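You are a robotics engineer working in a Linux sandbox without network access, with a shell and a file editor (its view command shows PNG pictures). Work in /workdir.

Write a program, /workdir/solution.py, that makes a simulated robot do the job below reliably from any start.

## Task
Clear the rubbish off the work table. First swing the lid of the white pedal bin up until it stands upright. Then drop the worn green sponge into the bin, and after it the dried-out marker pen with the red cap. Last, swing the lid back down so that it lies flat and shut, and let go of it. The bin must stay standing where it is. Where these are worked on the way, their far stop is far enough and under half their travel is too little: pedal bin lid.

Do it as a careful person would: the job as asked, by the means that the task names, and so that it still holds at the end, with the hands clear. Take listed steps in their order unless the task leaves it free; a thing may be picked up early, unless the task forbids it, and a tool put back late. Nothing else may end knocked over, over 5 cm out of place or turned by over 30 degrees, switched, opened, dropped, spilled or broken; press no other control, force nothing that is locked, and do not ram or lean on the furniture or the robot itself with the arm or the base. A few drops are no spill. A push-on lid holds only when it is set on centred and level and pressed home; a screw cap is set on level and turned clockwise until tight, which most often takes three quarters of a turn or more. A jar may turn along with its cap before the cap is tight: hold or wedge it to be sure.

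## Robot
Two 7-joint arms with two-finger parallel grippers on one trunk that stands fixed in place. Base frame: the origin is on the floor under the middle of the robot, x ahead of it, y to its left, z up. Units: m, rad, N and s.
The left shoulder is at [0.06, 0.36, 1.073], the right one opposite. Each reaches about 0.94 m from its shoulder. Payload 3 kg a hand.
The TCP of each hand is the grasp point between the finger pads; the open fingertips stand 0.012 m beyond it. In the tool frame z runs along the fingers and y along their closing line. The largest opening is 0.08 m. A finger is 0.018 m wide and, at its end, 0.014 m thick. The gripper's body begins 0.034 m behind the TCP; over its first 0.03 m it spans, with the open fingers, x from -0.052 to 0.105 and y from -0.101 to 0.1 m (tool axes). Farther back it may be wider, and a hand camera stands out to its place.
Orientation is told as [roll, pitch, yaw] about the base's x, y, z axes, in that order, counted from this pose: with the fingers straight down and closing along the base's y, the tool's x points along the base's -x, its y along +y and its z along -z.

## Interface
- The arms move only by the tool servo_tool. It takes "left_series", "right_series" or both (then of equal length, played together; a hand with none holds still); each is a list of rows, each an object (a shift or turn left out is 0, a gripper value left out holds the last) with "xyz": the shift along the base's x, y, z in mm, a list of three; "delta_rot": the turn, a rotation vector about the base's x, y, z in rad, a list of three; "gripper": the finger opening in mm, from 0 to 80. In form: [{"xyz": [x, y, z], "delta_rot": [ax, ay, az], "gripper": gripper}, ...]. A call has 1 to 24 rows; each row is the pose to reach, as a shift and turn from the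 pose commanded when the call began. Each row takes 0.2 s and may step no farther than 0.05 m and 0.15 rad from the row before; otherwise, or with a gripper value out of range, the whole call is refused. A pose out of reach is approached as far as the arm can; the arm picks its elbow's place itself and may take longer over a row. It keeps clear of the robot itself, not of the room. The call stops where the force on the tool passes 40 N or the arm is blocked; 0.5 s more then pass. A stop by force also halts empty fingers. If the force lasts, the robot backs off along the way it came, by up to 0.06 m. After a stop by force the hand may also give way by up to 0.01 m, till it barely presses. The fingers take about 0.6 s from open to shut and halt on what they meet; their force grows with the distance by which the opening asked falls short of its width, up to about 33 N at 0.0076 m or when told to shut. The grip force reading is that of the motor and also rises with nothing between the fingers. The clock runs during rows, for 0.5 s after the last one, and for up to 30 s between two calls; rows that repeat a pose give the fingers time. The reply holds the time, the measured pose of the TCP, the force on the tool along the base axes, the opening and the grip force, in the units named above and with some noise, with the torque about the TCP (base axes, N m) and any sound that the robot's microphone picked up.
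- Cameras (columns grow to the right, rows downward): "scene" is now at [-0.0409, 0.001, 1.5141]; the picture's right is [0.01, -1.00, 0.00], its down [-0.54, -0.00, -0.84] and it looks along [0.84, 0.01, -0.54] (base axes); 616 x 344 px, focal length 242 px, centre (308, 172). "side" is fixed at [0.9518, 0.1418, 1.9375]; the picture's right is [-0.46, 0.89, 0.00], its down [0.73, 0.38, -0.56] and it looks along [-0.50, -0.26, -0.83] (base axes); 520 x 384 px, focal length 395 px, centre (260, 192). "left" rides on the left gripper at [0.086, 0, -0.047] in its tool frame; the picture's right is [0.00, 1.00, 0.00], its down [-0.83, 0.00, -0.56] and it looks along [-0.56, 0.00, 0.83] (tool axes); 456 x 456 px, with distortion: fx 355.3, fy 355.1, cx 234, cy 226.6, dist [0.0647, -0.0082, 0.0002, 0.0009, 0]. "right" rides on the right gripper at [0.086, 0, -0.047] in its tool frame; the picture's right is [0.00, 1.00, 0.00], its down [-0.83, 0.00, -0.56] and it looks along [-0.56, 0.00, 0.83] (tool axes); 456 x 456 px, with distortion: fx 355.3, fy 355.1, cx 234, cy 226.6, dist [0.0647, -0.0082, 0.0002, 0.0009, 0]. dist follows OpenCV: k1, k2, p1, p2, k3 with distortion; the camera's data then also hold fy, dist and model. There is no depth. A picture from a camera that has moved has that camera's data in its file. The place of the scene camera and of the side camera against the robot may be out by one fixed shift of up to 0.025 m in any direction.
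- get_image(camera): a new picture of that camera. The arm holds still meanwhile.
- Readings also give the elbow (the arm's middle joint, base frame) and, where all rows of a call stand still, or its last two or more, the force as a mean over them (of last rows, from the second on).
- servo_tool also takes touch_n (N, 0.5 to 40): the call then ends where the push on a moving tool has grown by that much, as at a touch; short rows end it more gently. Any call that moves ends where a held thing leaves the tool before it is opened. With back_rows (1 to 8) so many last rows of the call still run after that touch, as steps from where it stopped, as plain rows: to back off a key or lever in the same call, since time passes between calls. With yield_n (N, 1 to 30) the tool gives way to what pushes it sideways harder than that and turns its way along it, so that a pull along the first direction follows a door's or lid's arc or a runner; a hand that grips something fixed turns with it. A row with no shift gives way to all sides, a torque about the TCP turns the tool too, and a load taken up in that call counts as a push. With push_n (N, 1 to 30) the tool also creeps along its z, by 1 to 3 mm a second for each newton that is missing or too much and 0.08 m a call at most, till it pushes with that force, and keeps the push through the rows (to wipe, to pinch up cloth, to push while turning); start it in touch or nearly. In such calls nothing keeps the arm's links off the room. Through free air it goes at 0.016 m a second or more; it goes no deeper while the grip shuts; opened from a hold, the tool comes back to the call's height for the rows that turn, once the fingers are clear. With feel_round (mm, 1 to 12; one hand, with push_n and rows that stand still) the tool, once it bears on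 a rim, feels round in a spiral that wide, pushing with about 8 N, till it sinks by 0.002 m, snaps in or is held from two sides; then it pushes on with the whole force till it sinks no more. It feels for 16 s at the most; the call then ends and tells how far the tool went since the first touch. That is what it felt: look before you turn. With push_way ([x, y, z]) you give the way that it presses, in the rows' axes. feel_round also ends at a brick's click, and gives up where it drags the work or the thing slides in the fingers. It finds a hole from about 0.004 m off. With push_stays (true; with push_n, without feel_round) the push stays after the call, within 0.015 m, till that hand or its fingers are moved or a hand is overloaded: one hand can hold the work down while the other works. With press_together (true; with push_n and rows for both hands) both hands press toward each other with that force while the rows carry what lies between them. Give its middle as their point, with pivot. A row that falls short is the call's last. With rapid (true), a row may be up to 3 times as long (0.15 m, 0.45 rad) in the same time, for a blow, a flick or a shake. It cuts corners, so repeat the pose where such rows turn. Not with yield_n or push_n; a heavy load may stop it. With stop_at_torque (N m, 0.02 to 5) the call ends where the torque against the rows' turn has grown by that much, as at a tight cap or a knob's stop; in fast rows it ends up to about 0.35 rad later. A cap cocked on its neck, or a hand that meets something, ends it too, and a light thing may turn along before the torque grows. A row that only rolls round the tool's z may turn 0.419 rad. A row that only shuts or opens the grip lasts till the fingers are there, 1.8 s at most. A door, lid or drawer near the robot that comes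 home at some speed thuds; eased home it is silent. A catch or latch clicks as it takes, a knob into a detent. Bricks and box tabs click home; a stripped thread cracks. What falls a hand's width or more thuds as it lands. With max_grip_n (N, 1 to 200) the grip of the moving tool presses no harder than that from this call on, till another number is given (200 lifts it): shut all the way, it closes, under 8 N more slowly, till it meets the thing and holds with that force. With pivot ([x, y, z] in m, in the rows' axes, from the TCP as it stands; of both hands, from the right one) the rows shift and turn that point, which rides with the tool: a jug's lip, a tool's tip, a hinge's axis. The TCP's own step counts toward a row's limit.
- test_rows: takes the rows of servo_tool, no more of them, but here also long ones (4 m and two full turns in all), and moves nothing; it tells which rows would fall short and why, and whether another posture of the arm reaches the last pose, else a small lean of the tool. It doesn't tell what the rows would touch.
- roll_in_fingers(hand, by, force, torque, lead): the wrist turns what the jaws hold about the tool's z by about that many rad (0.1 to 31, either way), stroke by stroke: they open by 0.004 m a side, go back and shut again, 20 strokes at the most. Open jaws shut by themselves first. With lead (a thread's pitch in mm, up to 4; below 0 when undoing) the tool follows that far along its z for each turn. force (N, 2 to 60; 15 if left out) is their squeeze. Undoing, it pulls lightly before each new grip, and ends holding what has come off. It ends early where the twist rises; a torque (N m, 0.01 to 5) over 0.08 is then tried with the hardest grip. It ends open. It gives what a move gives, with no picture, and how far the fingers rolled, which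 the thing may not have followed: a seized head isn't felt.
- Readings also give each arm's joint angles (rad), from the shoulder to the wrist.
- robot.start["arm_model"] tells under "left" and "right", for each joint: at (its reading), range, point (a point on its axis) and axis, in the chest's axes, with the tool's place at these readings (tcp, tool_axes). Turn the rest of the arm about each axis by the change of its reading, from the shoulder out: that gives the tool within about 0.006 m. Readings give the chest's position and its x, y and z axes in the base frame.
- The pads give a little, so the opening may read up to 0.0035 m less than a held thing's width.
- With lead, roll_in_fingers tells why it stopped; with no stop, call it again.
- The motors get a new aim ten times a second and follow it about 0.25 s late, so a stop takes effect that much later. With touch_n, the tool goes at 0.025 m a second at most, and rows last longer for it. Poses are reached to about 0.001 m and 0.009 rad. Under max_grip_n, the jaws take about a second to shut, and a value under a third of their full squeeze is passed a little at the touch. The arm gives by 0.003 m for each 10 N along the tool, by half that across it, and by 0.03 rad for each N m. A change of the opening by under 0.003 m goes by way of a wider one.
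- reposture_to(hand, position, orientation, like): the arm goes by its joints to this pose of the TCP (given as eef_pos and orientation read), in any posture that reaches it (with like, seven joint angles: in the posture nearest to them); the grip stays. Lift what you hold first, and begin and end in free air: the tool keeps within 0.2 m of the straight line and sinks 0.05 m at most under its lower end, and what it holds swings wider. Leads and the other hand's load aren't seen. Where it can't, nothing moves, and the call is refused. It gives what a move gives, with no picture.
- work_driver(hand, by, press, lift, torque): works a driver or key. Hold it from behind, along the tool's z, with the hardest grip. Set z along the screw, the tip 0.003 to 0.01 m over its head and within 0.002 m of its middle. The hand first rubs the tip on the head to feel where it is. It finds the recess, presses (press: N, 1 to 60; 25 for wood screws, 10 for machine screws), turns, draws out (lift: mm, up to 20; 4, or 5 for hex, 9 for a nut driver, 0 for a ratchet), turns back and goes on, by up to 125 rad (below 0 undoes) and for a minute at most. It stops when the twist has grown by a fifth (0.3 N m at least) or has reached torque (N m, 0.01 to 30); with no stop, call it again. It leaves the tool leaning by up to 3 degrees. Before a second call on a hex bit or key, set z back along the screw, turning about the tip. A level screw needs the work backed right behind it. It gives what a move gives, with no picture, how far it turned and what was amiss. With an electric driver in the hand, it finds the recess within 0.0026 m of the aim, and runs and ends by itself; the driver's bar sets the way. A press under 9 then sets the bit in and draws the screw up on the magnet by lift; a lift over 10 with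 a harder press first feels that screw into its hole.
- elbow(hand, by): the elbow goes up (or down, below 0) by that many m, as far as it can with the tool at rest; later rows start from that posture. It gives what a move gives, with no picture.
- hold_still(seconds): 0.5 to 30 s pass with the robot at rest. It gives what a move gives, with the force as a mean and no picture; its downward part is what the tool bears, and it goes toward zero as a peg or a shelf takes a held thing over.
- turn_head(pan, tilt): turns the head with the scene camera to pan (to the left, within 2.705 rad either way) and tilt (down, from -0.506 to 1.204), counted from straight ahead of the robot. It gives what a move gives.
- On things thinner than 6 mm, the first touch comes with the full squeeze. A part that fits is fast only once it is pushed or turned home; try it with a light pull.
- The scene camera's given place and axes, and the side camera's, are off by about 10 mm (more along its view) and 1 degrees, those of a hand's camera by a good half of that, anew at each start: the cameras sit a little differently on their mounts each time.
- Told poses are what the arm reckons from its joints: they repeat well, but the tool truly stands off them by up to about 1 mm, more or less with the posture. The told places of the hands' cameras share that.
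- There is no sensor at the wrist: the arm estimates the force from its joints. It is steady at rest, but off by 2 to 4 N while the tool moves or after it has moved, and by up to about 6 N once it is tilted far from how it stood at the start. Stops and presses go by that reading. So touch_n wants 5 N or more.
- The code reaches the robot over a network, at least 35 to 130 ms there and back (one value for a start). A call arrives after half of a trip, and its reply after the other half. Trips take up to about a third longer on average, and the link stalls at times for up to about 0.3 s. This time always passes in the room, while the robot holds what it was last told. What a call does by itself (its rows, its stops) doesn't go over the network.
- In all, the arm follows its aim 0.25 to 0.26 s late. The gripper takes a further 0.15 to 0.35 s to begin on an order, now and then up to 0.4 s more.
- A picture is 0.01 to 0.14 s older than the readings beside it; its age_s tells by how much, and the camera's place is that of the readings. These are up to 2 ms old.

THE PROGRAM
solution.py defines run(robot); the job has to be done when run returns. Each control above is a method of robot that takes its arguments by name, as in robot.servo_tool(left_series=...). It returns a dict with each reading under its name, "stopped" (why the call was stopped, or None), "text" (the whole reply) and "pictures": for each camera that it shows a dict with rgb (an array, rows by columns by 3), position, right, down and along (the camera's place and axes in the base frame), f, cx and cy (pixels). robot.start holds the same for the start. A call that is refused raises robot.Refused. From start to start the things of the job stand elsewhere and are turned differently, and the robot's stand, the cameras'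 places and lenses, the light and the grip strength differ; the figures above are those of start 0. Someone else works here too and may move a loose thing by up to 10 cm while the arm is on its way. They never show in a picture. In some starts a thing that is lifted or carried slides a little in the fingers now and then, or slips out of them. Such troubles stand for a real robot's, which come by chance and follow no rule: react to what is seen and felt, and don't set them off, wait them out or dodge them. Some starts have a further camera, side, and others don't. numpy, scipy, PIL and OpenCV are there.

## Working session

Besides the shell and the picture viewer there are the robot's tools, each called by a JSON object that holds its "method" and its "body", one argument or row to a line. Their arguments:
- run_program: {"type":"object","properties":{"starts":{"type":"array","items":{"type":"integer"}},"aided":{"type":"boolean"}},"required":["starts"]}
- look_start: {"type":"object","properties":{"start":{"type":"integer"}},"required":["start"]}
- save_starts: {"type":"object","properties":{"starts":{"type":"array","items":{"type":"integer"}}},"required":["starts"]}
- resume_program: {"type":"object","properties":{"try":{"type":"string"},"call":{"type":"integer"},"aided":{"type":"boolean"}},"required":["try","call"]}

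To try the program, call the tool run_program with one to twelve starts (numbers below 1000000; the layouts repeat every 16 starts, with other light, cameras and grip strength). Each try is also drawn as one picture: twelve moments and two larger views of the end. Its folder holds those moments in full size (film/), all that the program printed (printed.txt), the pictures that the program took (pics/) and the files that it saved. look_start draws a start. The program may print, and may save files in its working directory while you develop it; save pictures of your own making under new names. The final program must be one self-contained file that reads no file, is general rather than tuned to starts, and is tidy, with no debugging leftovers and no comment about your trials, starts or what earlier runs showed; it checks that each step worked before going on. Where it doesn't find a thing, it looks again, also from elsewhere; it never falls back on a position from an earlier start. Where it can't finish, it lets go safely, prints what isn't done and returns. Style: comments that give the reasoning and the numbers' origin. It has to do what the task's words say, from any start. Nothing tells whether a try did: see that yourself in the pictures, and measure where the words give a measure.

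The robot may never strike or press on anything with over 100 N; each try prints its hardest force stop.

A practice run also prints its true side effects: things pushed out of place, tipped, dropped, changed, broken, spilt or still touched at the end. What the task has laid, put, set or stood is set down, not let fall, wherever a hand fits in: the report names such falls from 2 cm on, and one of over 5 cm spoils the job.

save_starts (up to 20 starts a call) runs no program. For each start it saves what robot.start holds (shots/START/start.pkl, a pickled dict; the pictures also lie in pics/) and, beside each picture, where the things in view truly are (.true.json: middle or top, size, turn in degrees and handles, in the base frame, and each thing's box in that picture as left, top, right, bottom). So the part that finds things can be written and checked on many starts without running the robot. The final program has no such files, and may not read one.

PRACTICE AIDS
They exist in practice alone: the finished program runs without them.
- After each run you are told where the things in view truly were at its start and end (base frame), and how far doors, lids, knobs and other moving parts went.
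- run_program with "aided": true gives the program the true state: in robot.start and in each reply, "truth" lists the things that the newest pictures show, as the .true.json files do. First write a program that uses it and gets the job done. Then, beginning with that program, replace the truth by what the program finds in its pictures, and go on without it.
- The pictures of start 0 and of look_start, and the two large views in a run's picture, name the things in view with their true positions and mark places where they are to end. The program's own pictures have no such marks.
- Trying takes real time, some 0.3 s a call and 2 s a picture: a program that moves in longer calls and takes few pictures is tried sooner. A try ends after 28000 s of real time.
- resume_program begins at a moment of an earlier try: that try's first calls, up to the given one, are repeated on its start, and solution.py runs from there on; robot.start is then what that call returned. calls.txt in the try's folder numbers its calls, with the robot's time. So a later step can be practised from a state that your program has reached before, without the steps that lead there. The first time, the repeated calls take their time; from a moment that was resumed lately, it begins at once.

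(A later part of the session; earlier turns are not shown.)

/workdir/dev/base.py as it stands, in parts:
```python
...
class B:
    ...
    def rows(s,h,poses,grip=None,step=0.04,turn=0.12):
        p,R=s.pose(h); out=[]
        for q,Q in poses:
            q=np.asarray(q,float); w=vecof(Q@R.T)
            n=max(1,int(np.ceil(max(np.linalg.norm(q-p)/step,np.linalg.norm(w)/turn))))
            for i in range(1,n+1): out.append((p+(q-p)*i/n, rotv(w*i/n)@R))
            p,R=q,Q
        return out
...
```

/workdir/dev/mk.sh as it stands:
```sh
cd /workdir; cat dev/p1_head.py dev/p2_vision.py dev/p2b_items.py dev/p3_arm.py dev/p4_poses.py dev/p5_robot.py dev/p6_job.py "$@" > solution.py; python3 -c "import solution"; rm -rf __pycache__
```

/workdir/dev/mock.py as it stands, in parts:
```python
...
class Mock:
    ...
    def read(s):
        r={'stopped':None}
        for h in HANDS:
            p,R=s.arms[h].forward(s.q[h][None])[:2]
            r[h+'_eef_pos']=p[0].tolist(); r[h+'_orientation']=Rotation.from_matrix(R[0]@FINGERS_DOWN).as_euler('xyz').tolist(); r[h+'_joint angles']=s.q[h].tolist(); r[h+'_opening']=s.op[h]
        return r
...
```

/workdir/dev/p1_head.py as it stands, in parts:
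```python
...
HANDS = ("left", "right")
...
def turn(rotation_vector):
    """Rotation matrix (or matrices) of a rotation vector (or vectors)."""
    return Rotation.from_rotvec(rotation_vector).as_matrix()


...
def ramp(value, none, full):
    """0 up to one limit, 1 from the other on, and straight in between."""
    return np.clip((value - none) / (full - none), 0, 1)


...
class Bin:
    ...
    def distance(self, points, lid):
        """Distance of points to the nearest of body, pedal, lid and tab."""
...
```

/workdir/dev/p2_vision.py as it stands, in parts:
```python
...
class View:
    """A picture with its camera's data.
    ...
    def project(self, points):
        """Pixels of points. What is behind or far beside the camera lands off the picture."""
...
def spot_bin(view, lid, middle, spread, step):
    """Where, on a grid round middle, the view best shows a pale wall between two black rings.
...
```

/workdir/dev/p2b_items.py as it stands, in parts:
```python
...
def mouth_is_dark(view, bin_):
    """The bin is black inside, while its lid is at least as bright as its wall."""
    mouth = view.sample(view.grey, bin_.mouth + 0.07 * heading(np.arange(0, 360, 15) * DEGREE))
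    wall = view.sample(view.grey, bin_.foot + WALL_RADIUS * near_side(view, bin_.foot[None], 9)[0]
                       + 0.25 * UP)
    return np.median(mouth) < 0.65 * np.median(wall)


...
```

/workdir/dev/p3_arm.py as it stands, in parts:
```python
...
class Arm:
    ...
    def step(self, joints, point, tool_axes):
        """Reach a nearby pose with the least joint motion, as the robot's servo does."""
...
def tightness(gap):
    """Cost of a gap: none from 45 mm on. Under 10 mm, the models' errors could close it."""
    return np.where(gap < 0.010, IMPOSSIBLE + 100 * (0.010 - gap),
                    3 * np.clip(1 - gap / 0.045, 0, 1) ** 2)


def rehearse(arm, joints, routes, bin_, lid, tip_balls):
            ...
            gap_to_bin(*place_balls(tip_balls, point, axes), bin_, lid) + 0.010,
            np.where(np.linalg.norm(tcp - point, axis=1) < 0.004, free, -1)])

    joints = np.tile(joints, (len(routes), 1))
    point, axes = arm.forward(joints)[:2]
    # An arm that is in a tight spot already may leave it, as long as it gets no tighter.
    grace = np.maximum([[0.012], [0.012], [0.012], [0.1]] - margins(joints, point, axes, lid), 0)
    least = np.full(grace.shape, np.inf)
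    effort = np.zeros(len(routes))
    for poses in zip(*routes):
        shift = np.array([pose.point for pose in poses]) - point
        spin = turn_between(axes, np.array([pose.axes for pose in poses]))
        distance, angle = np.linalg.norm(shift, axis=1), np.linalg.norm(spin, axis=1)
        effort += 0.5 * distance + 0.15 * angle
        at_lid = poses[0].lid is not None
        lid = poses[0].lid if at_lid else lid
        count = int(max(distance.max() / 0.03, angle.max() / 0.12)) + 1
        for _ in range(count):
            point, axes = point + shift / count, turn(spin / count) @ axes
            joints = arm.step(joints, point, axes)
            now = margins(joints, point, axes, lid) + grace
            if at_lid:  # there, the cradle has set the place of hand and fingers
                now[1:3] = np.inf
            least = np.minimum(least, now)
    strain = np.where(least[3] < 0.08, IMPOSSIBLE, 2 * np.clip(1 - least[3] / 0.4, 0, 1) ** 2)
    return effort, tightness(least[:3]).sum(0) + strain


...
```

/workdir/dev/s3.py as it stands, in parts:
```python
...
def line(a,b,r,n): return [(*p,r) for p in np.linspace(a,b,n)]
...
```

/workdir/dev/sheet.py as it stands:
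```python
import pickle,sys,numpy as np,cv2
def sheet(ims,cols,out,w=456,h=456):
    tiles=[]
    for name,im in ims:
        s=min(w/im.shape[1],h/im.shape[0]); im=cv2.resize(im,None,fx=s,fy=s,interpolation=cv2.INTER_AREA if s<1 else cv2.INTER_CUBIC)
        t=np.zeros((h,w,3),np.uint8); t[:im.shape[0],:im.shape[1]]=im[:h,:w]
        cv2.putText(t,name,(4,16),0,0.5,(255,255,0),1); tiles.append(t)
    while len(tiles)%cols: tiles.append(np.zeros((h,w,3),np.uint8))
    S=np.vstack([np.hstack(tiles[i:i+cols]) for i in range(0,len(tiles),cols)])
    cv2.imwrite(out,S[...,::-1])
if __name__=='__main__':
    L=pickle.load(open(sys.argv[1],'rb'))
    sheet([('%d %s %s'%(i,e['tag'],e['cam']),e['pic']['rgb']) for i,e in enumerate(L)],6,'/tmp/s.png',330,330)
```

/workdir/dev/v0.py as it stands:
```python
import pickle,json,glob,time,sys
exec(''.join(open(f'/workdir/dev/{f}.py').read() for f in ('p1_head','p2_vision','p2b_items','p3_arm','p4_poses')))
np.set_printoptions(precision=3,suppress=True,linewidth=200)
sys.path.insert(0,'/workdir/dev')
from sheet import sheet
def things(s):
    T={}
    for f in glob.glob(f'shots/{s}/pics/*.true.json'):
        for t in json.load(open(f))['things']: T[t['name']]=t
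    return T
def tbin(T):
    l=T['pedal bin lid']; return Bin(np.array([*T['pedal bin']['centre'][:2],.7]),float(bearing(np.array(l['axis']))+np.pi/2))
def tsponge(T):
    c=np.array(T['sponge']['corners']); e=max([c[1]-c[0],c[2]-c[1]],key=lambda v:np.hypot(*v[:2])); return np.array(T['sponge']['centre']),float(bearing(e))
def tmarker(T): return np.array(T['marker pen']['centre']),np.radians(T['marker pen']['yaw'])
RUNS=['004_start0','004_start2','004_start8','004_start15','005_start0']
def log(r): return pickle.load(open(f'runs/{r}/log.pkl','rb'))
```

```bash
cd /workdir && python3 - <<'E'
import re
p='dev/p3_arm.py'; s=open(p).read()
s=s.replace('''    effort = np.zeros(len(routes))
    for poses''','''    effort, haste = np.zeros((2, len(routes)))
    for poses''')
s=s.replace('''        count = int(max(distance.max() / 0.03, angle.max() / 0.12)) + 1
        for _ in range(count):
            point, axes = point + shift / count, turn(spin / count) @ axes
            joints = arm.step(joints, point, axes)
''','''        rows = np.maximum(distance / 0.03, angle / 0.12) + 1e-3
        count = int(rows.max()) + 1
        for _ in range(count):
            point, axes = point + shift / count, turn(spin / count) @ axes
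            before, joints = joints, arm.step(joints, point, axes)
            haste = np.maximum(haste, np.abs(joints - before).max(1) * count / np.maximum(rows, 1))
''')
s=s.replace('''    return effort, tightness(least[:3]).sum(0) + strain
''','''    # Joints race where two of their axes come into line. The servo may swerve there.
    return effort, tightness(least[:3]).sum(0) + strain + 1.5 * ramp(haste, 0.25, 0.5)
''')
open(p,'w').write(s)
E
sh dev/mk.sh; OMP_NUM_THREADS=1 OPENBLAS_NUM_THREADS=1 python3 dev/mock.py
```

```text
 0 sw:l1.0 re:r0.4 ca:r0.7/1.16 re:l0.6 ca:l0.5/1.17 sw:l1.0 | flips 1 q3 2.6 t147 cpu6 
 1 sw:r1.0 re:r0.5 ca:r0.7/1.16 re:l0.4 ca:l0.4/1.16 sw:l1.0 | flips 0 q3 1.3 t146 cpu6 
 2 sw:r1.0 re:r1.4 ca:r2.4/1.37 re:l0.4 ca:l0.5/1.16 sw:l1.0 | flips 1 q3 2.6 t152 cpu8 
 3 sw:l1.0 re:r0.4 ca:r0.6/1.16 re:l0.3 ca:l0.5/1.16 sw:r1.0 | flips 1 q3 2.6 t152 cpu5 
 4 sw:l1.0 re:r0.7 ca:r0.8/1.16 re:l0.5 ca:l0.5/1.16 sw:l1.6 | flips 0 q3 2.2 t154 cpu9 
 5 sw:l1.0 re:r0.4 ca:r0.6/1.16 re:l1.7 ca:l0.5/1.18 sw:r1.0 | flips 1 q3 2.6 t145 cpu7 
 6 sw:r1.0 re:r1.3 ca:r1.9/1.21 re:l0.4 ca:l1.0/1.22 sw:r1.0 | flips 0 q3 1.3 t153 cpu10 
 7 sw:r1.5 re:r0.4 ca:r0.6/1.16 re:l0.5 ca:l0.5/1.16 sw:r1.5 | flips 0 q3 1.7 t153 cpu8 
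 8 sw:l1.0 re:r0.5 ca:r2.1/1.41 re:l1.0 ca:l1.5/1.17 sw:l1.1 | flips 0 q3 0.9 t154 cpu11 
 9 sw:l1.0 re:r0.4 ca:r0.7/1.16 re:l0.6 ca:l1.0/1.16 sw:r1.0 | flips 0 q3 1.3 t146 cpu6 
10 sw:r1.1 re:r3.1 ca:r1.7/1.23 re:l1.2 ca:l0.9/1.16 sw:r1.1 | flips 0 q3 1.2 t149 cpu8 
11 sw:r1.0 re:r0.4 ca:r0.7/1.16 re:l1.4 ca:l0.9/1.16 sw:r1.0 | flips 0 q3 1.3 t150 cpu6 
12 sw:r1.1 re:r0.4 ca:r0.6/1.16 re:l0.5 ca:l0.5/1.16 sw:l1.2 | flips 0 q3 1.4 t152 cpu6 
13 sw:l1.0 re:r0.6 ca:r0.9/1.16 re:l0.9 ca:l0.6/1.16 sw:l1.0 | flips 0 q3 2.2 t147 cpu9 
14 sw:l1.1 re:r0.7 ca:r0.9/1.16 re:l0.6 ca:l0.6/1.17 sw:l0.9 | flips 0 q3 1.4 t148 cpu5 
15 sw:r0.7 re:r0.4 ca:r0.7/1.16 re:l0.4 ca:l2.4/1.42 go:l1.6 sw:r0.8 | flips 1 q3 2.6 t149 cpu11 
```

```bash
cd /workdir && sh dev/mk.sh dev/dbg.py && tail -5 solution.py
```

```text
def run(robot):
    global _R
    _R=_Rec(robot)
    try: _run(_R)
    finally: _pickle.dump(_R.log,open('calls.pkl','wb'))
```

{"method": "run_program", "body": {
  "starts": [28,23,26,16]
}}

```text
start 28: the program ran to its end; ended at 214 s after 124 calls; force stops 0; side effects: none; picture: runs/019_start28/film.png
truly, at the start (base frame, m): pedal bin lid middle [0.649, 0.0, 1.063], turned to -0.0 degrees (shut 0.0, open 94.0); sponge middle [0.605, -0.266, 0.716]; pedal bin middle [0.65, 0.0, 0.872], turned -90.0 degrees; marker pen middle [0.675, 0.256, 0.709], turned -50.0 degrees
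truly, at the end (base frame, m): pedal bin lid middle [0.649, 0.0, 1.063], turned to -0.0 degrees (shut 0.0, open 94.0); sponge middle [0.673, 0.014, 0.74]; pedal bin middle [0.65, 0.0, 0.872], turned -90.0 degrees; marker pen middle [0.583, -0.056, 0.732], turned -50.0 degrees
truly, parts that move: pedal bin lid turns from 0 (shut) to 94 (open) degrees: -0 at the start, -0 to 94 on the way, -0 at the end; pedal turns from 0 (shut) to 6 (open) degrees: -0 at the start, -0 to -0 on the way, -0 at the end; kitchen scale tare button slides from 0 (shut) to 2 (open) mm: -0 at the start, -0 to -0 on the way, -0 at the end
  [46] fit_bin [0.6497 0.0003 0.7002] 180.2 1.00
  [62] find sponge r [ 0.604 -0.267] 35
  [66] find sponge r [ 0.6054 -0.2639] 35
   [76 t=121] servo_tool ['heard: thud'] 
  [85] find marker l [0.675  0.2553] 130
  [89] find marker l [0.6779 0.2535] 130
   [99 t=164] servo_tool ['heard: thud'] 
Done: the sponge and the marker pen are in the bin, and its lid is shut.

start 23: the program ran to its end; ended at 215 s after 126 calls; force stops 0; side effects: none; picture: runs/019_start23/film.png
truly, at the start (base frame, m): pedal bin lid middle [0.599, -0.1, 1.063], turned to -0.0 degrees (shut 0.0, open 94.0); sponge middle [0.528, -0.365, 0.716]; pedal bin middle [0.6, -0.1, 0.872], turned -90.0 degrees; marker pen middle [0.558, 0.131, 0.709], turned 104.0 degrees
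truly, at the end (base frame, m): pedal bin lid middle [0.599, -0.1, 1.063], turned to -0.0 degrees (shut 0.0, open 94.0); sponge middle [0.622, -0.091, 0.74]; pedal bin middle [0.6, -0.1, 0.872], turned -90.0 degrees; marker pen middle [0.543, -0.111, 0.732], turned 125.0 degrees
truly, parts that move: pedal bin lid turns from 0 (shut) to 94 (open) degrees: -0 at the start, -0 to 94 on the way, -0 at the end; pedal turns from 0 (shut) to 6 (open) degrees: -0 at the start, -0 to -0 on the way, -0 at the end; kitchen scale tare button slides from 0 (shut) to 2 (open) mm: -0 at the start, -0 to -0 on the way, -0 at the end
  [45] fit_bin [ 0.5995 -0.0993  0.7001] 180.5 0.99
  [61] find sponge r [ 0.529 -0.365] 45
  [65] find sponge r [ 0.528  -0.3642] 47
   [75 t=117] servo_tool ['heard: thud'] 
  [84] find marker l [0.5518 0.1359] 284
  [88] find marker l [0.5572 0.1262] 284
  [92] find marker l [0.557  0.1267] 283
   [102 t=163] servo_tool ['heard: thud'] 
  [110] best_route 2.06 top 1.34
Done: the sponge and the marker pen are in the bin, and its lid is shut.

start 26: the program ran to its end; ended at 223 s after 130 calls; force stops 0; side effects: none; picture: runs/019_start26/film.png
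truly, at the start (base frame, m): pedal bin lid middle [0.649, 0.0, 1.063], turned to -0.0 degrees (shut 0.0, open 94.0); sponge middle [0.656, -0.199, 0.716]; pedal bin middle [0.65, 0.0, 0.872], turned -90.0 degrees; marker pen middle [0.685, 0.219, 0.709], turned -54.0 degrees
truly, at the end (base frame, m): pedal bin lid middle [0.649, 0.0, 1.063], turned to -0.0 degrees (shut 0.0, open 94.0); sponge middle [0.704, -0.028, 0.74]; pedal bin middle [0.65, 0.0, 0.872], turned -90.0 degrees; marker pen middle [0.636, 0.007, 0.752], turned -29.0 degrees
truly, parts that move: pedal bin lid turns from 0 (shut) to 94 (open) degrees: -0 at the start, -0 to 94 on the way, -0 at the end; pedal turns from 0 (shut) to 6 (open) degrees: -0 at the start, -0 to -0 on the way, -0 at the end; kitchen scale tare button slides from 0 (shut) to 2 (open) mm: -0 at the start, -0 to -0 on the way, -0 at the end
  [46] fit_bin [ 0.6496 -0.0002  0.6994] 179.8 0.99
  [62] find sponge r [ 0.6536 -0.1984] 14
  [62] best_route 4.52 top 1.32
  [62] best_route 3.14 top 1.12
  [66] find sponge r [ 0.654 -0.201] 14
   [76 t=128] servo_tool ['heard: thud'] 
  [86] find marker l [0.684  0.2154] 126
  [90] find marker l [0.6915 0.2158] 128
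  [94] find marker l [0.693  0.2149] 127
   [104 t=172] servo_tool ['heard: thud'] 
Done: the sponge and the marker pen are in the bin, and its lid is shut.

start 16: the program ran to its end; ended at 266 s after 147 calls; force stops 0; side effects: none; picture: runs/019_start16/film.png
truly, at the start (base frame, m): pedal bin lid middle [0.599, -0.05, 1.063], turned to -0.0 degrees (shut 0.0, open 94.0); sponge middle [0.545, -0.48, 0.716]; pedal bin middle [0.6, -0.05, 0.872], turned -90.0 degrees; marker pen middle [0.595, 0.188, 0.709], turned -147.0 degrees
truly, at the end (base frame, m): pedal bin lid middle [0.599, -0.05, 1.063], turned to -0.0 degrees (shut 0.0, open 94.0); sponge middle [0.59, -0.05, 0.74]; pedal bin middle [0.6, -0.05, 0.872], turned -90.0 degrees; marker pen middle [0.667, -0.085, 0.734], turned -122.0 degrees
truly, parts that move: pedal bin lid turns from 0 (shut) to 94 (open) degrees: -0 at the start, -0 to 94 on the way, -0 at the end; pedal turns from 0 (shut) to 6 (open) degrees: -0 at the start, -0 to -0 on the way, -0 at the end; kitchen scale tare button slides from 0 (shut) to 2 (open) mm: -0 at the start, -0 to -0 on the way, -0 at the end
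  [45] fit_bin [ 0.5999 -0.0502  0.7001] 180.5 0.98
  [61] find sponge r [ 0.5456 -0.482 ] 51
  [65] find sponge r [ 0.5462 -0.4797] 50
   [75 t=121] servo_tool ['heard: thud'] 
  [84] find marker l [0.5957 0.1843] 32
  [84] best_route 3.48 top 1.36
  [88] find marker l [0.5951 0.1861] 32
   [94 t=161] servo_tool ['heard: thud'] stopped in row 9 (left hand): the held thing left the tool; the commanded pose is now the measured one
  [95] holds 0.0
Trying to drop the marker pen into the bin: servo_tool was stopped: stopped in row 9 (left hand): the held thing left the tool; the commanded pose is now the measured one.
  [107] area_inside 0.0000
  [108] find marker l [0.7155 0.0877] 292
  [108] best_route 2.95 top 1.11
  [112] find marker l [0.7159 0.0901] 291
  [117] best_route 2.95 top 1.26
   [122 t=218] servo_tool ['heard: thud'] 
Done: the sponge and the marker pen are in the bin, and its lid is shut.
```

View /workdir/runs/019_start16/film.png

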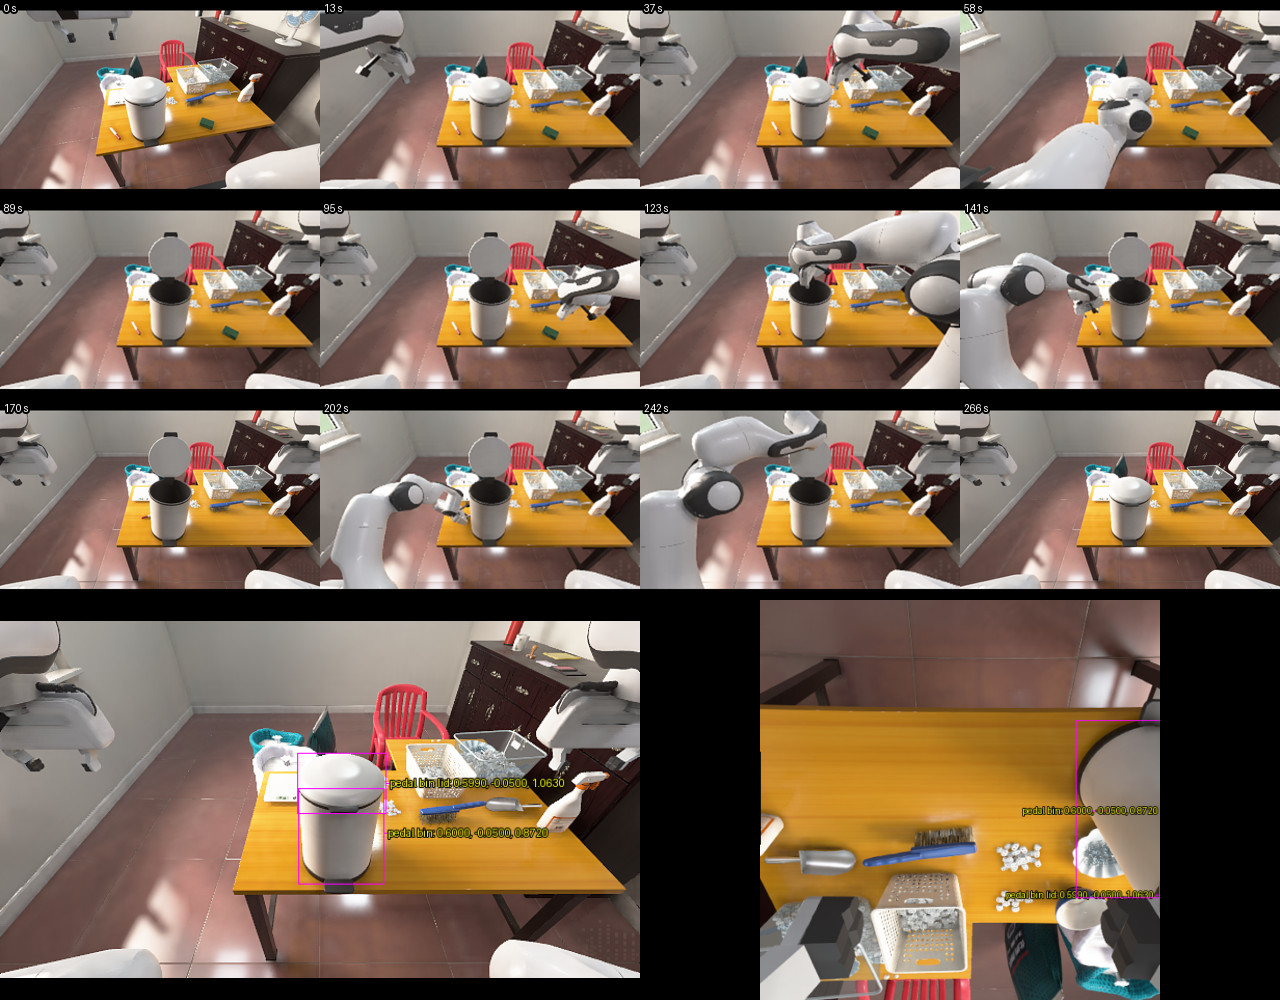

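```bash
cd /workdir && cat dev/rd.py; python3 dev/rd.py 019_start16 left 84 97
```

```text
import pickle,sys,numpy as np
np.set_printoptions(precision=3,suppress=True,linewidth=200)
L=pickle.load(open(f'runs/{sys.argv[1]}/calls.pkl','rb')); h=sys.argv[2]
for i in range(int(sys.argv[3]),int(sys.argv[4])+1):
    n,k,r=L[i]
    if h+'_eef_pos' in r: print(i,n[:5],'t%.1f'%r['t'],np.array(r[h+'_eef_pos']),np.degrees(r[h+'_orientation']).round(),'F',r[h+'_contact_force'],'T',r[h+'_wrist_torque'],'o',r[h+'_opening'],r[h+'_grasp_force'],[l for l in r['text'].split('\n') if 'heard' in l],(r['stopped'] or '')[:60])
    else: print(i,n,k)
84 get_image {'camera': 'left'}
85 servo t137.5 [0.438 0.356 1.12 ] [-1.  5. 10.] F [-0.5, -1.8, 1.3] T [0.12, -0.29, -0.01] o 0.08 0.1 [] 
86 servo t139.3 [0.537 0.281 0.968] [-1. 10. 21.] F [0.0, -0.9, 3.5] T [-0.08, -0.07, -0.03] o 0.08 0.0 [] 
87 servo t141.0 [0.637 0.21  0.815] [ 0. 15. 32.] F [-0.5, 0.6, 1.3] T [-0.08, -0.13, 0.01] o 0.08 0.1 [] 
88 get_image {'camera': 'left'}
89 servo t145.9 [0.614 0.198 0.72 ] [-0. 15. 32.] F [-0.3, -0.7, 1.6] T [0.17, -0.19, -0.01] o 0.08 0.2 [] 
90 get_image {'camera': 'left'}
91 servo t149.2 [0.614 0.198 0.715] [-0. 15. 32.] F [0.6, 0.1, 2.2] T [-0.08, -0.04, -0.02] o 0.08 0.1 [] 
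92 servo t155.8 [0.614 0.198 0.715] [-0. 15. 32.] F [0.4, 0.4, 2.1] T [-0.09, -0.12, -0.01] o 0.0161 25.8 [] 
93 servo t158.3 [0.636 0.211 0.815] [-0. 15. 32.] F [0.5, 0.5, 1.3] T [-0.02, -0.12, 0.06] o 0.0161 25.5 [] 
94 servo t160.8 [0.637 0.212 1.052] [-0. 15. 31.] F [-0.8, 1.7, 1.8] T [-0.2, -0.2, -0.21] o 0.0 22.5 ['heard: thud'] stopped in row 9 (left hand): the held thing left the tool; 
95 hold_ t162.4 [0.636 0.211 1.051] [-0. 15. 31.] F [0.4, -1.0, 0.8] T [0.06, -0.11, 0.02] o 0.0 21.7 [] 
96 servo t164.7 [0.636 0.211 1.051] [-0. 15. 31.] F [0.0, -1.4, 1.1] T [0.13, -0.12, 0.0] o 0.0798 0.1 [] 
97 servo t166.3 [0.537 0.284 1.124] [-1. 10. 21.] F [-0.2, -1.1, 1.4] T [0.2, -0.14, -0.02] o 0.0798 0.2 [] 
```

{"method": "save_starts", "body": {
  "starts": [1000,1001,1002,1003,1004,1005,1006,1007,1008,1009,1010,1011,1012,1013,1014,1015,1016,1017,1018,1019]
}}

```text
shots/1000: start.pkl, pics/000_scene.true.json, pics/000_right.true.json, pics/000_left.true.json, pics/000_side.true.json
shots/1001: start.pkl, pics/000_scene.true.json, pics/000_right.true.json, pics/000_left.true.json, pics/000_side.true.json
shots/1002: start.pkl, pics/000_scene.true.json, pics/000_right.true.json, pics/000_left.true.json, pics/000_side.true.json
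shots/1003: start.pkl, pics/000_scene.true.json, pics/000_right.true.json, pics/000_left.true.json, pics/000_side.true.json
shots/1004: start.pkl, pics/000_scene.true.json, pics/000_right.true.json, pics/000_left.true.json, pics/000_side.true.json
shots/1005: start.pkl, pics/000_scene.true.json, pics/000_right.true.json, pics/000_left.true.json, pics/000_side.true.json
shots/1006: start.pkl, pics/000_scene.true.json, pics/000_right.true.json, pics/000_left.true.json, pics/000_side.true.json
shots/1007: start.pkl, pics/000_scene.true.json, pics/000_right.true.json, pics/000_left.true.json, pics/000_side.true.json
shots/1008: start.pkl, pics/000_scene.true.json, pics/000_right.true.json, pics/000_left.true.json, pics/000_side.true.json
shots/1009: start.pkl, pics/000_scene.true.json, pics/000_right.true.json, pics/000_left.true.json, pics/000_side.true.json
shots/1010: start.pkl, pics/000_scene.true.json, pics/000_right.true.json, pics/000_left.true.json, pics/000_side.true.json
shots/1011: start.pkl, pics/000_scene.true.json, pics/000_right.true.json, pics/000_left.true.json, pics/000_side.true.json
shots/1012: start.pkl, pics/000_scene.true.json, pics/000_right.true.json, pics/000_left.true.json, pics/000_side.true.json
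shots/1013: start.pkl, pics/000_scene.true.json, pics/000_right.true.json, pics/000_left.true.json, pics/000_side.true.json
shots/1014: start.pkl, pics/000_scene.true.json, pics/000_right.true.json, pics/000_left.true.json, pics/000_side.true.json
shots/1015: start.pkl, pics/000_scene.true.json, pics/000_right.true.json, pics/000_left.true.json, pics/000_side.true.json
shots/1016: start.pkl, pics/000_scene.true.json, pics/000_right.true.json, pics/000_left.true.json, pics/000_side.true.json
shots/1017: start.pkl, pics/000_scene.true.json, pics/000_right.true.json, pics/000_left.true.json, pics/000_side.true.json
shots/1018: start.pkl, pics/000_scene.true.json, pics/000_right.true.json, pics/000_left.true.json, pics/000_side.true.json
shots/1019: start.pkl, pics/000_scene.true.json, pics/000_right.true.json, pics/000_left.true.json, pics/000_side.true.json
```

{"method": "save_starts", "body": {
  "starts": [1020,1021,1022,1023,1024,1025,1026,1027,1028,1029,1030,1031,1032,1033,1034,1035,1036,1037,1038,1039]
}}

```text
shots/1020: start.pkl, pics/000_scene.true.json, pics/000_right.true.json, pics/000_left.true.json, pics/000_side.true.json
shots/1021: start.pkl, pics/000_scene.true.json, pics/000_right.true.json, pics/000_left.true.json, pics/000_side.true.json
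shots/1022: start.pkl, pics/000_scene.true.json, pics/000_right.true.json, pics/000_left.true.json, pics/000_side.true.json
shots/1023: start.pkl, pics/000_scene.true.json, pics/000_right.true.json, pics/000_left.true.json, pics/000_side.true.json
shots/1024: start.pkl, pics/000_scene.true.json, pics/000_right.true.json, pics/000_left.true.json, pics/000_side.true.json
shots/1025: start.pkl, pics/000_scene.true.json, pics/000_right.true.json, pics/000_left.true.json, pics/000_side.true.json
shots/1026: start.pkl, pics/000_scene.true.json, pics/000_right.true.json, pics/000_left.true.json, pics/000_side.true.json
shots/1027: start.pkl, pics/000_scene.true.json, pics/000_right.true.json, pics/000_left.true.json, pics/000_side.true.json
shots/1028: start.pkl, pics/000_scene.true.json, pics/000_right.true.json, pics/000_left.true.json, pics/000_side.true.json
shots/1029: start.pkl, pics/000_scene.true.json, pics/000_right.true.json, pics/000_left.true.json, pics/000_side.true.json
shots/1030: start.pkl, pics/000_scene.true.json, pics/000_right.true.json, pics/000_left.true.json, pics/000_side.true.json
shots/1031: start.pkl, pics/000_scene.true.json, pics/000_right.true.json, pics/000_left.true.json, pics/000_side.true.json
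shots/1032: start.pkl, pics/000_scene.true.json, pics/000_right.true.json, pics/000_left.true.json, pics/000_side.true.json
shots/1033: start.pkl, pics/000_scene.true.json, pics/000_right.true.json, pics/000_left.true.json, pics/000_side.true.json
shots/1034: start.pkl, pics/000_scene.true.json, pics/000_right.true.json, pics/000_left.true.json, pics/000_side.true.json
shots/1035: start.pkl, pics/000_scene.true.json, pics/000_right.true.json, pics/000_left.true.json, pics/000_side.true.json
shots/1036: start.pkl, pics/000_scene.true.json, pics/000_right.true.json, pics/000_left.true.json, pics/000_side.true.json
shots/1037: start.pkl, pics/000_scene.true.json, pics/000_right.true.json, pics/000_left.true.json, pics/000_side.true.json
shots/1038: start.pkl, pics/000_scene.true.json, pics/000_right.true.json, pics/000_left.true.json, pics/000_side.true.json
shots/1039: start.pkl, pics/000_scene.true.json, pics/000_right.true.json, pics/000_left.true.json, pics/000_side.true.json
```

```bash
cd /workdir && cat dev/v0.py dev/v9.py; ls shots; ls shots/0 shots/0/*
```

```text
import pickle,json,glob,time,sys
exec(''.join(open(f'/workdir/dev/{f}.py').read() for f in ('p1_head','p2_vision','p2b_items','p3_arm','p4_poses')))
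np.set_printoptions(precision=3,suppress=True,linewidth=200)
sys.path.insert(0,'/workdir/dev')
from sheet import sheet
def things(s):
    T={}
    for f in glob.glob(f'shots/{s}/pics/*.true.json'):
        for t in json.load(open(f))['things']: T[t['name']]=t
    return T
def tbin(T):
    l=T['pedal bin lid']; return Bin(np.array([*T['pedal bin']['centre'][:2],.7]),float(bearing(np.array(l['axis']))+np.pi/2))
def tsponge(T):
    c=np.array(T['sponge']['corners']); e=max([c[1]-c[0],c[2]-c[1]],key=lambda v:np.hypot(*v[:2])); return np.array(T['sponge']['centre']),float(bearing(e))
def tmarker(T): return np.array(T['marker pen']['centre']),np.radians(T['marker pen']['yaw'])
RUNS=['004_start0','004_start2','004_start8','004_start15','005_start0']
def log(r): return pickle.load(open(f'runs/{r}/log.pkl','rb'))
import sys; sys.path.insert(0,'dev')
from v0 import *
def calls(r): return pickle.load(open(f'runs/{r}/calls.pkl','rb'))
def calib(L,s):
    mounts={c:np.zeros(6) for c in ('scene','left','right')}
    V=[(i,View(k['camera'],r['pictures'][k['camera']],mounts[k['camera']])) for i,(n,k,r) in enumerate(L) if n=='get_image']
    tb=tbin(things(s%16))
    sp=[(v,*spot_bin(v,0,tb.foot,(.06,.06,.06),.005)) for i,v in V[:7]]
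    S=[(v,bin_edges(v,Bin(f,tb.facing),0)) for v,f,sc in sp if sc>.35]
    b,_=fit_bin(S,Bin(sp[-1][1],tb.facing),1.)
    S.append((V[7][1],bin_edges(V[7][1],b,0))); b,_=fit_bin(S,b,1.)
    return V,b,S,tb
if __name__=='__main__':
  for s in (0,8,15,2):
    L=calls(f'008_start{s}'); V,b,S,tb=calib(L,s); print(s,b.foot,tb.foot)
    for i,v in V:
        if v.camera=='scene':
            lid=UPRIGHT if mouth_is_dark(v,b) else 0
            p,px,ac=bin_edges(v,b,lid); m=edge_misses(v,b.place(p),px,ac)*1000
            ring=p[:,2]<.1; band=abs(p[:,2]-BAND_BOTTOM)<1e-6
            print('  ',i,'%.1f'%lid,'ring',ring.sum(),np.percentile(m[ring],[25,50,75,95]),'band',band.sum(),np.percentile(m[band],[25,50,75,95]) if band.any() else '')
0
1
10
1000
1001
1002
1003
1004
1005
1006
1007
1008
1009
1010
1011
1012
1013
1014
1015
1016
1017
1018
1019
1020
1021
1022
1023
1024
1025
1026
1027
1028
1029
1030
1031
1032
1033
1034
1035
1036
1037
1038
1039
11
12
13
14
15
2
3
4
5
6
7
8
9
shots/0/start.pkl

shots/0:
pics
start.pkl

shots/0/pics:
000_left.json
000_left.png
000_left.true.json
000_right.json
000_right.png
000_right.true.json
000_scene.json
000_scene.png
000_scene.true.json
000_side.json
000_side.png
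000_side.true.json
```

```bash
cd /workdir && cat > dev/w1.py <<'E'
import sys; sys.path.insert(0,'dev')
from v0 import *
def one(s):
    st=pickle.load(open(f'shots/{s}/start.pkl','rb')); T=things(s); tb=tbin(T)
    out=[]
    V={c:View(c,p,np.zeros(6)) for c,p in st['pictures'].items()}
    v=V['scene']
    foot,_=spot_bin(v,0,np.array([0.62,0,0.72]),(0.24,0.6,0.15),0.015)
    foot,sc=spot_bin(v,0,foot,(.04,.04,.04),.005)
    out.append('bin %.2f e%2.0f dark%d'%(sc,1000*np.linalg.norm(foot-tb.foot),mouth_is_dark(v,Bin(foot,np.pi))))
    for c in HANDS:
        v=V[c]; names={t['name']:t for t in json.load(open(f'shots/{s}/pics/000_{c}.true.json'))['things']}
        for nm,f,tr in (('sponge',find_sponge,tsponge),('marker pen',find_marker,tmarker)):
            r=f(v,.7)
            try: c0,y0=tr(T)
            except KeyError: continue
            px=v.project(c0); ins=(px>25).all() and (px<430).all() and nm in names
            if r is None:
                if ins: out.append(f'{c[0]}:{nm[:2]} MISS {px.round()}')
            else:
                e=np.linalg.norm((r[0]-c0)[:2])
                out.append(f'{c[0]}:{nm[:2]} %.0f/%.0f'%(1000*e,np.degrees((r[1]-y0+np.pi/2)%np.pi-np.pi/2))+(' WRONG' if e>.04 else ''))
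        out.append('[%s g%.0f]'%(c[0],v.grey.mean()))
    return '%d (%d) %s'%(s,s%16,' '.join(out))
if __name__=='__main__':
    from multiprocessing import Pool
    with Pool() as P:
        for o in P.imap(one,range(1000,1040)): print(o,flush=True)
E
OMP_NUM_THREADS=1 OPENBLAS_NUM_THREADS=1 python3 dev/w1.py
```

```text
1000 (8) bin 0.81 e16 dark0 l:ma 8/-2 [l g136] r:sp 6/1 r:ma MISS [400. 161.] [r g126]
1001 (9) bin 0.65 e48 dark0 l:ma 11/-1 [l g119] r:sp 11/-1 [r g126]
1002 (10) bin 0.54 e51 dark0 l:sp MISS [ 43. 149.] l:ma 11/0 [l g130] r:sp 5/-0 r:ma MISS [391. 182.] [r g105]
1003 (11) bin 0.73 e47 dark0 l:sp 7/-1 l:ma 7/1 [l g116] r:sp 7/-0 r:ma 12/1 [r g125]
1004 (12) bin 0.57 e47 dark0 l:sp 19/-2 l:ma 10/1 [l g137] r:sp 17/0 [r g104]
1005 (13) bin 0.77 e39 dark0 l:ma 12/1 [l g137] r:sp 13/-1 [r g117]
1006 (14) bin 0.74 e29 dark0 l:ma 9/-1 [l g117] r:sp 8/-1 [r g127]
1007 (15) bin 0.75 e43 dark0 l:sp 27/0 l:ma 13/-0 [l g125] r:sp 12/0 r:ma 11/6 [r g120]
1008 (0) bin 0.79 e39 dark0 l:ma 6/-1 [l g132] r:sp 10/0 [r g127]
1009 (1) bin 0.53 e38 dark0 l:sp 6/-0 l:ma 8/0 [l g99] r:sp 11/-1 r:ma 16/-0 [r g113]
1010 (2) bin 0.71 e74 dark0 l:sp MISS [ 80. 185.] l:ma 4/-0 [l g109] r:sp 11/-0 r:ma 89/8 WRONG [r g109]
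1011 (3) bin 0.57 e19 dark0 l:sp 17/3 l:ma 1/1 [l g132] r:sp 6/1 [r g113]
1012 (4) bin 0.56 e38 dark0 l:sp MISS [ 48. 202.] l:ma 4/0 [l g117] r:sp 6/0 r:ma 3/0 [r g129]
1013 (5) bin 0.65 e80 dark0 l:sp 18/-0 l:ma 9/-1 [l g104] r:sp 1/-2 r:ma MISS [365. 194.] [r g113]
1014 (6) bin 0.62 e32 dark0 l:sp MISS [ 27. 162.] l:ma 12/2 [l g113] r:sp 15/-1 r:ma 15/1 [r g113]
1015 (7) bin 0.73 e30 dark0 l:sp 3/-1 l:ma 6/-1 [l g122] r:sp 7/0 [r g121]
1016 (8) bin 0.86 e22 dark0 l:ma 11/-1 [l g125] r:sp 10/-1 r:ma MISS [398. 162.] [r g127]
1017 (9) bin 0.58 e61 dark0 l:ma 12/1 [l g114] r:sp 3/-1 [r g113]
1018 (10) bin 0.61 e23 dark0 l:sp MISS [ 47. 150.] l:ma 8/-0 [l g116] r:sp 6/-0 r:ma MISS [391. 178.] [r g125]
1019 (11) bin 0.67 e41 dark0 l:sp 7/-0 l:ma 3/0 [l g134] r:sp 6/-0 r:ma 9/2 [r g124]
1020 (12) bin 0.74 e49 dark0 l:sp 5/-2 l:ma 6/-1 [l g131] r:sp 8/-1 r:ma 9/1 [r g121]
1021 (13) bin 0.61 e59 dark0 l:ma 5/-0 [l g127] r:sp 4/-1 r:ma MISS [428. 113.] [r g118]
1022 (14) bin 0.78 e53 dark0 l:ma 10/-1 [l g128] r:sp 18/-0 [r g109]
1023 (15) bin 0.69 e39 dark0 l:ma 12/0 [l g129] r:sp 17/-0 [r g119]
1024 (0) bin 0.66 e49 dark0 l:ma 10/-0 [l g113] r:sp 9/-1 r:ma 2/1 [r g112]
1025 (1) bin 0.70 e60 dark0 l:sp 8/-0 l:ma 3/0 [l g102] r:sp 7/-0 [r g118]
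1026 (2) bin 0.68 e46 dark0 l:sp MISS [ 93. 180.] l:ma 5/0 [l g115] r:sp 0/0 r:ma 10/2 [r g117]
1027 (3) bin 0.59 e38 dark0 l:sp 23/-51 l:ma 8/-2 [l g125] r:sp 10/1 r:ma 11/0 [r g112]
1028 (4) bin 0.77 e29 dark0 l:sp 42/85 WRONG l:ma 22/0 [l g124] r:sp 15/1 r:ma MISS [430.  84.] [r g119]
1029 (5) bin 0.64 e61 dark0 l:ma 13/-0 [l g122] r:sp 3/0 r:ma MISS [416. 153.] [r g120]
1030 (6) bin 0.66 e19 dark0 l:sp MISS [ 25. 162.] l:ma 12/0 [l g126] r:sp 9/-1 r:ma MISS [422. 192.] [r g102]
1031 (7) bin 0.77 e37 dark0 l:sp 19/-1 l:ma 14/-1 [l g112] r:sp 7/-0 r:ma 8/-1 [r g120]
1032 (8) bin 0.84 e63 dark0 l:ma 3/-0 [l g133] r:sp 25/0 r:ma 18/-4 [r g123]
1033 (9) bin 0.78 e62 dark0 l:sp 24/2 l:ma 4/1 [l g121] r:sp 3/-1 r:ma MISS [425. 186.] [r g113]
1034 (10) bin 0.74 e57 dark0 l:sp 7/1 l:ma 7/-0 [l g117] r:sp 7/2 r:ma MISS [363. 200.] [r g114]
1035 (11) bin 0.62 e27 dark0 l:sp 6/-1 l:ma 7/-2 [l g103] r:sp 4/-0 r:ma 90/30 WRONG [r g99]
1036 (12) bin 0.62 e37 dark0 l:sp 5/1 l:ma 3/-0 [l g136] r:sp 6/2 [r g118]
1037 (13) bin 0.59 e23 dark0 l:ma 15/0 [l g104] r:sp 3/0 r:ma 11/-1 [r g108]
1038 (14) bin 0.80 e52 dark0 l:ma 10/-1 [l g121] r:sp 6/-1 [r g124]
1039 (15) bin 0.84 e34 dark0 l:sp 20/-46 l:ma 8/-1 [l g135] r:sp 4/1 [r g114]
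```

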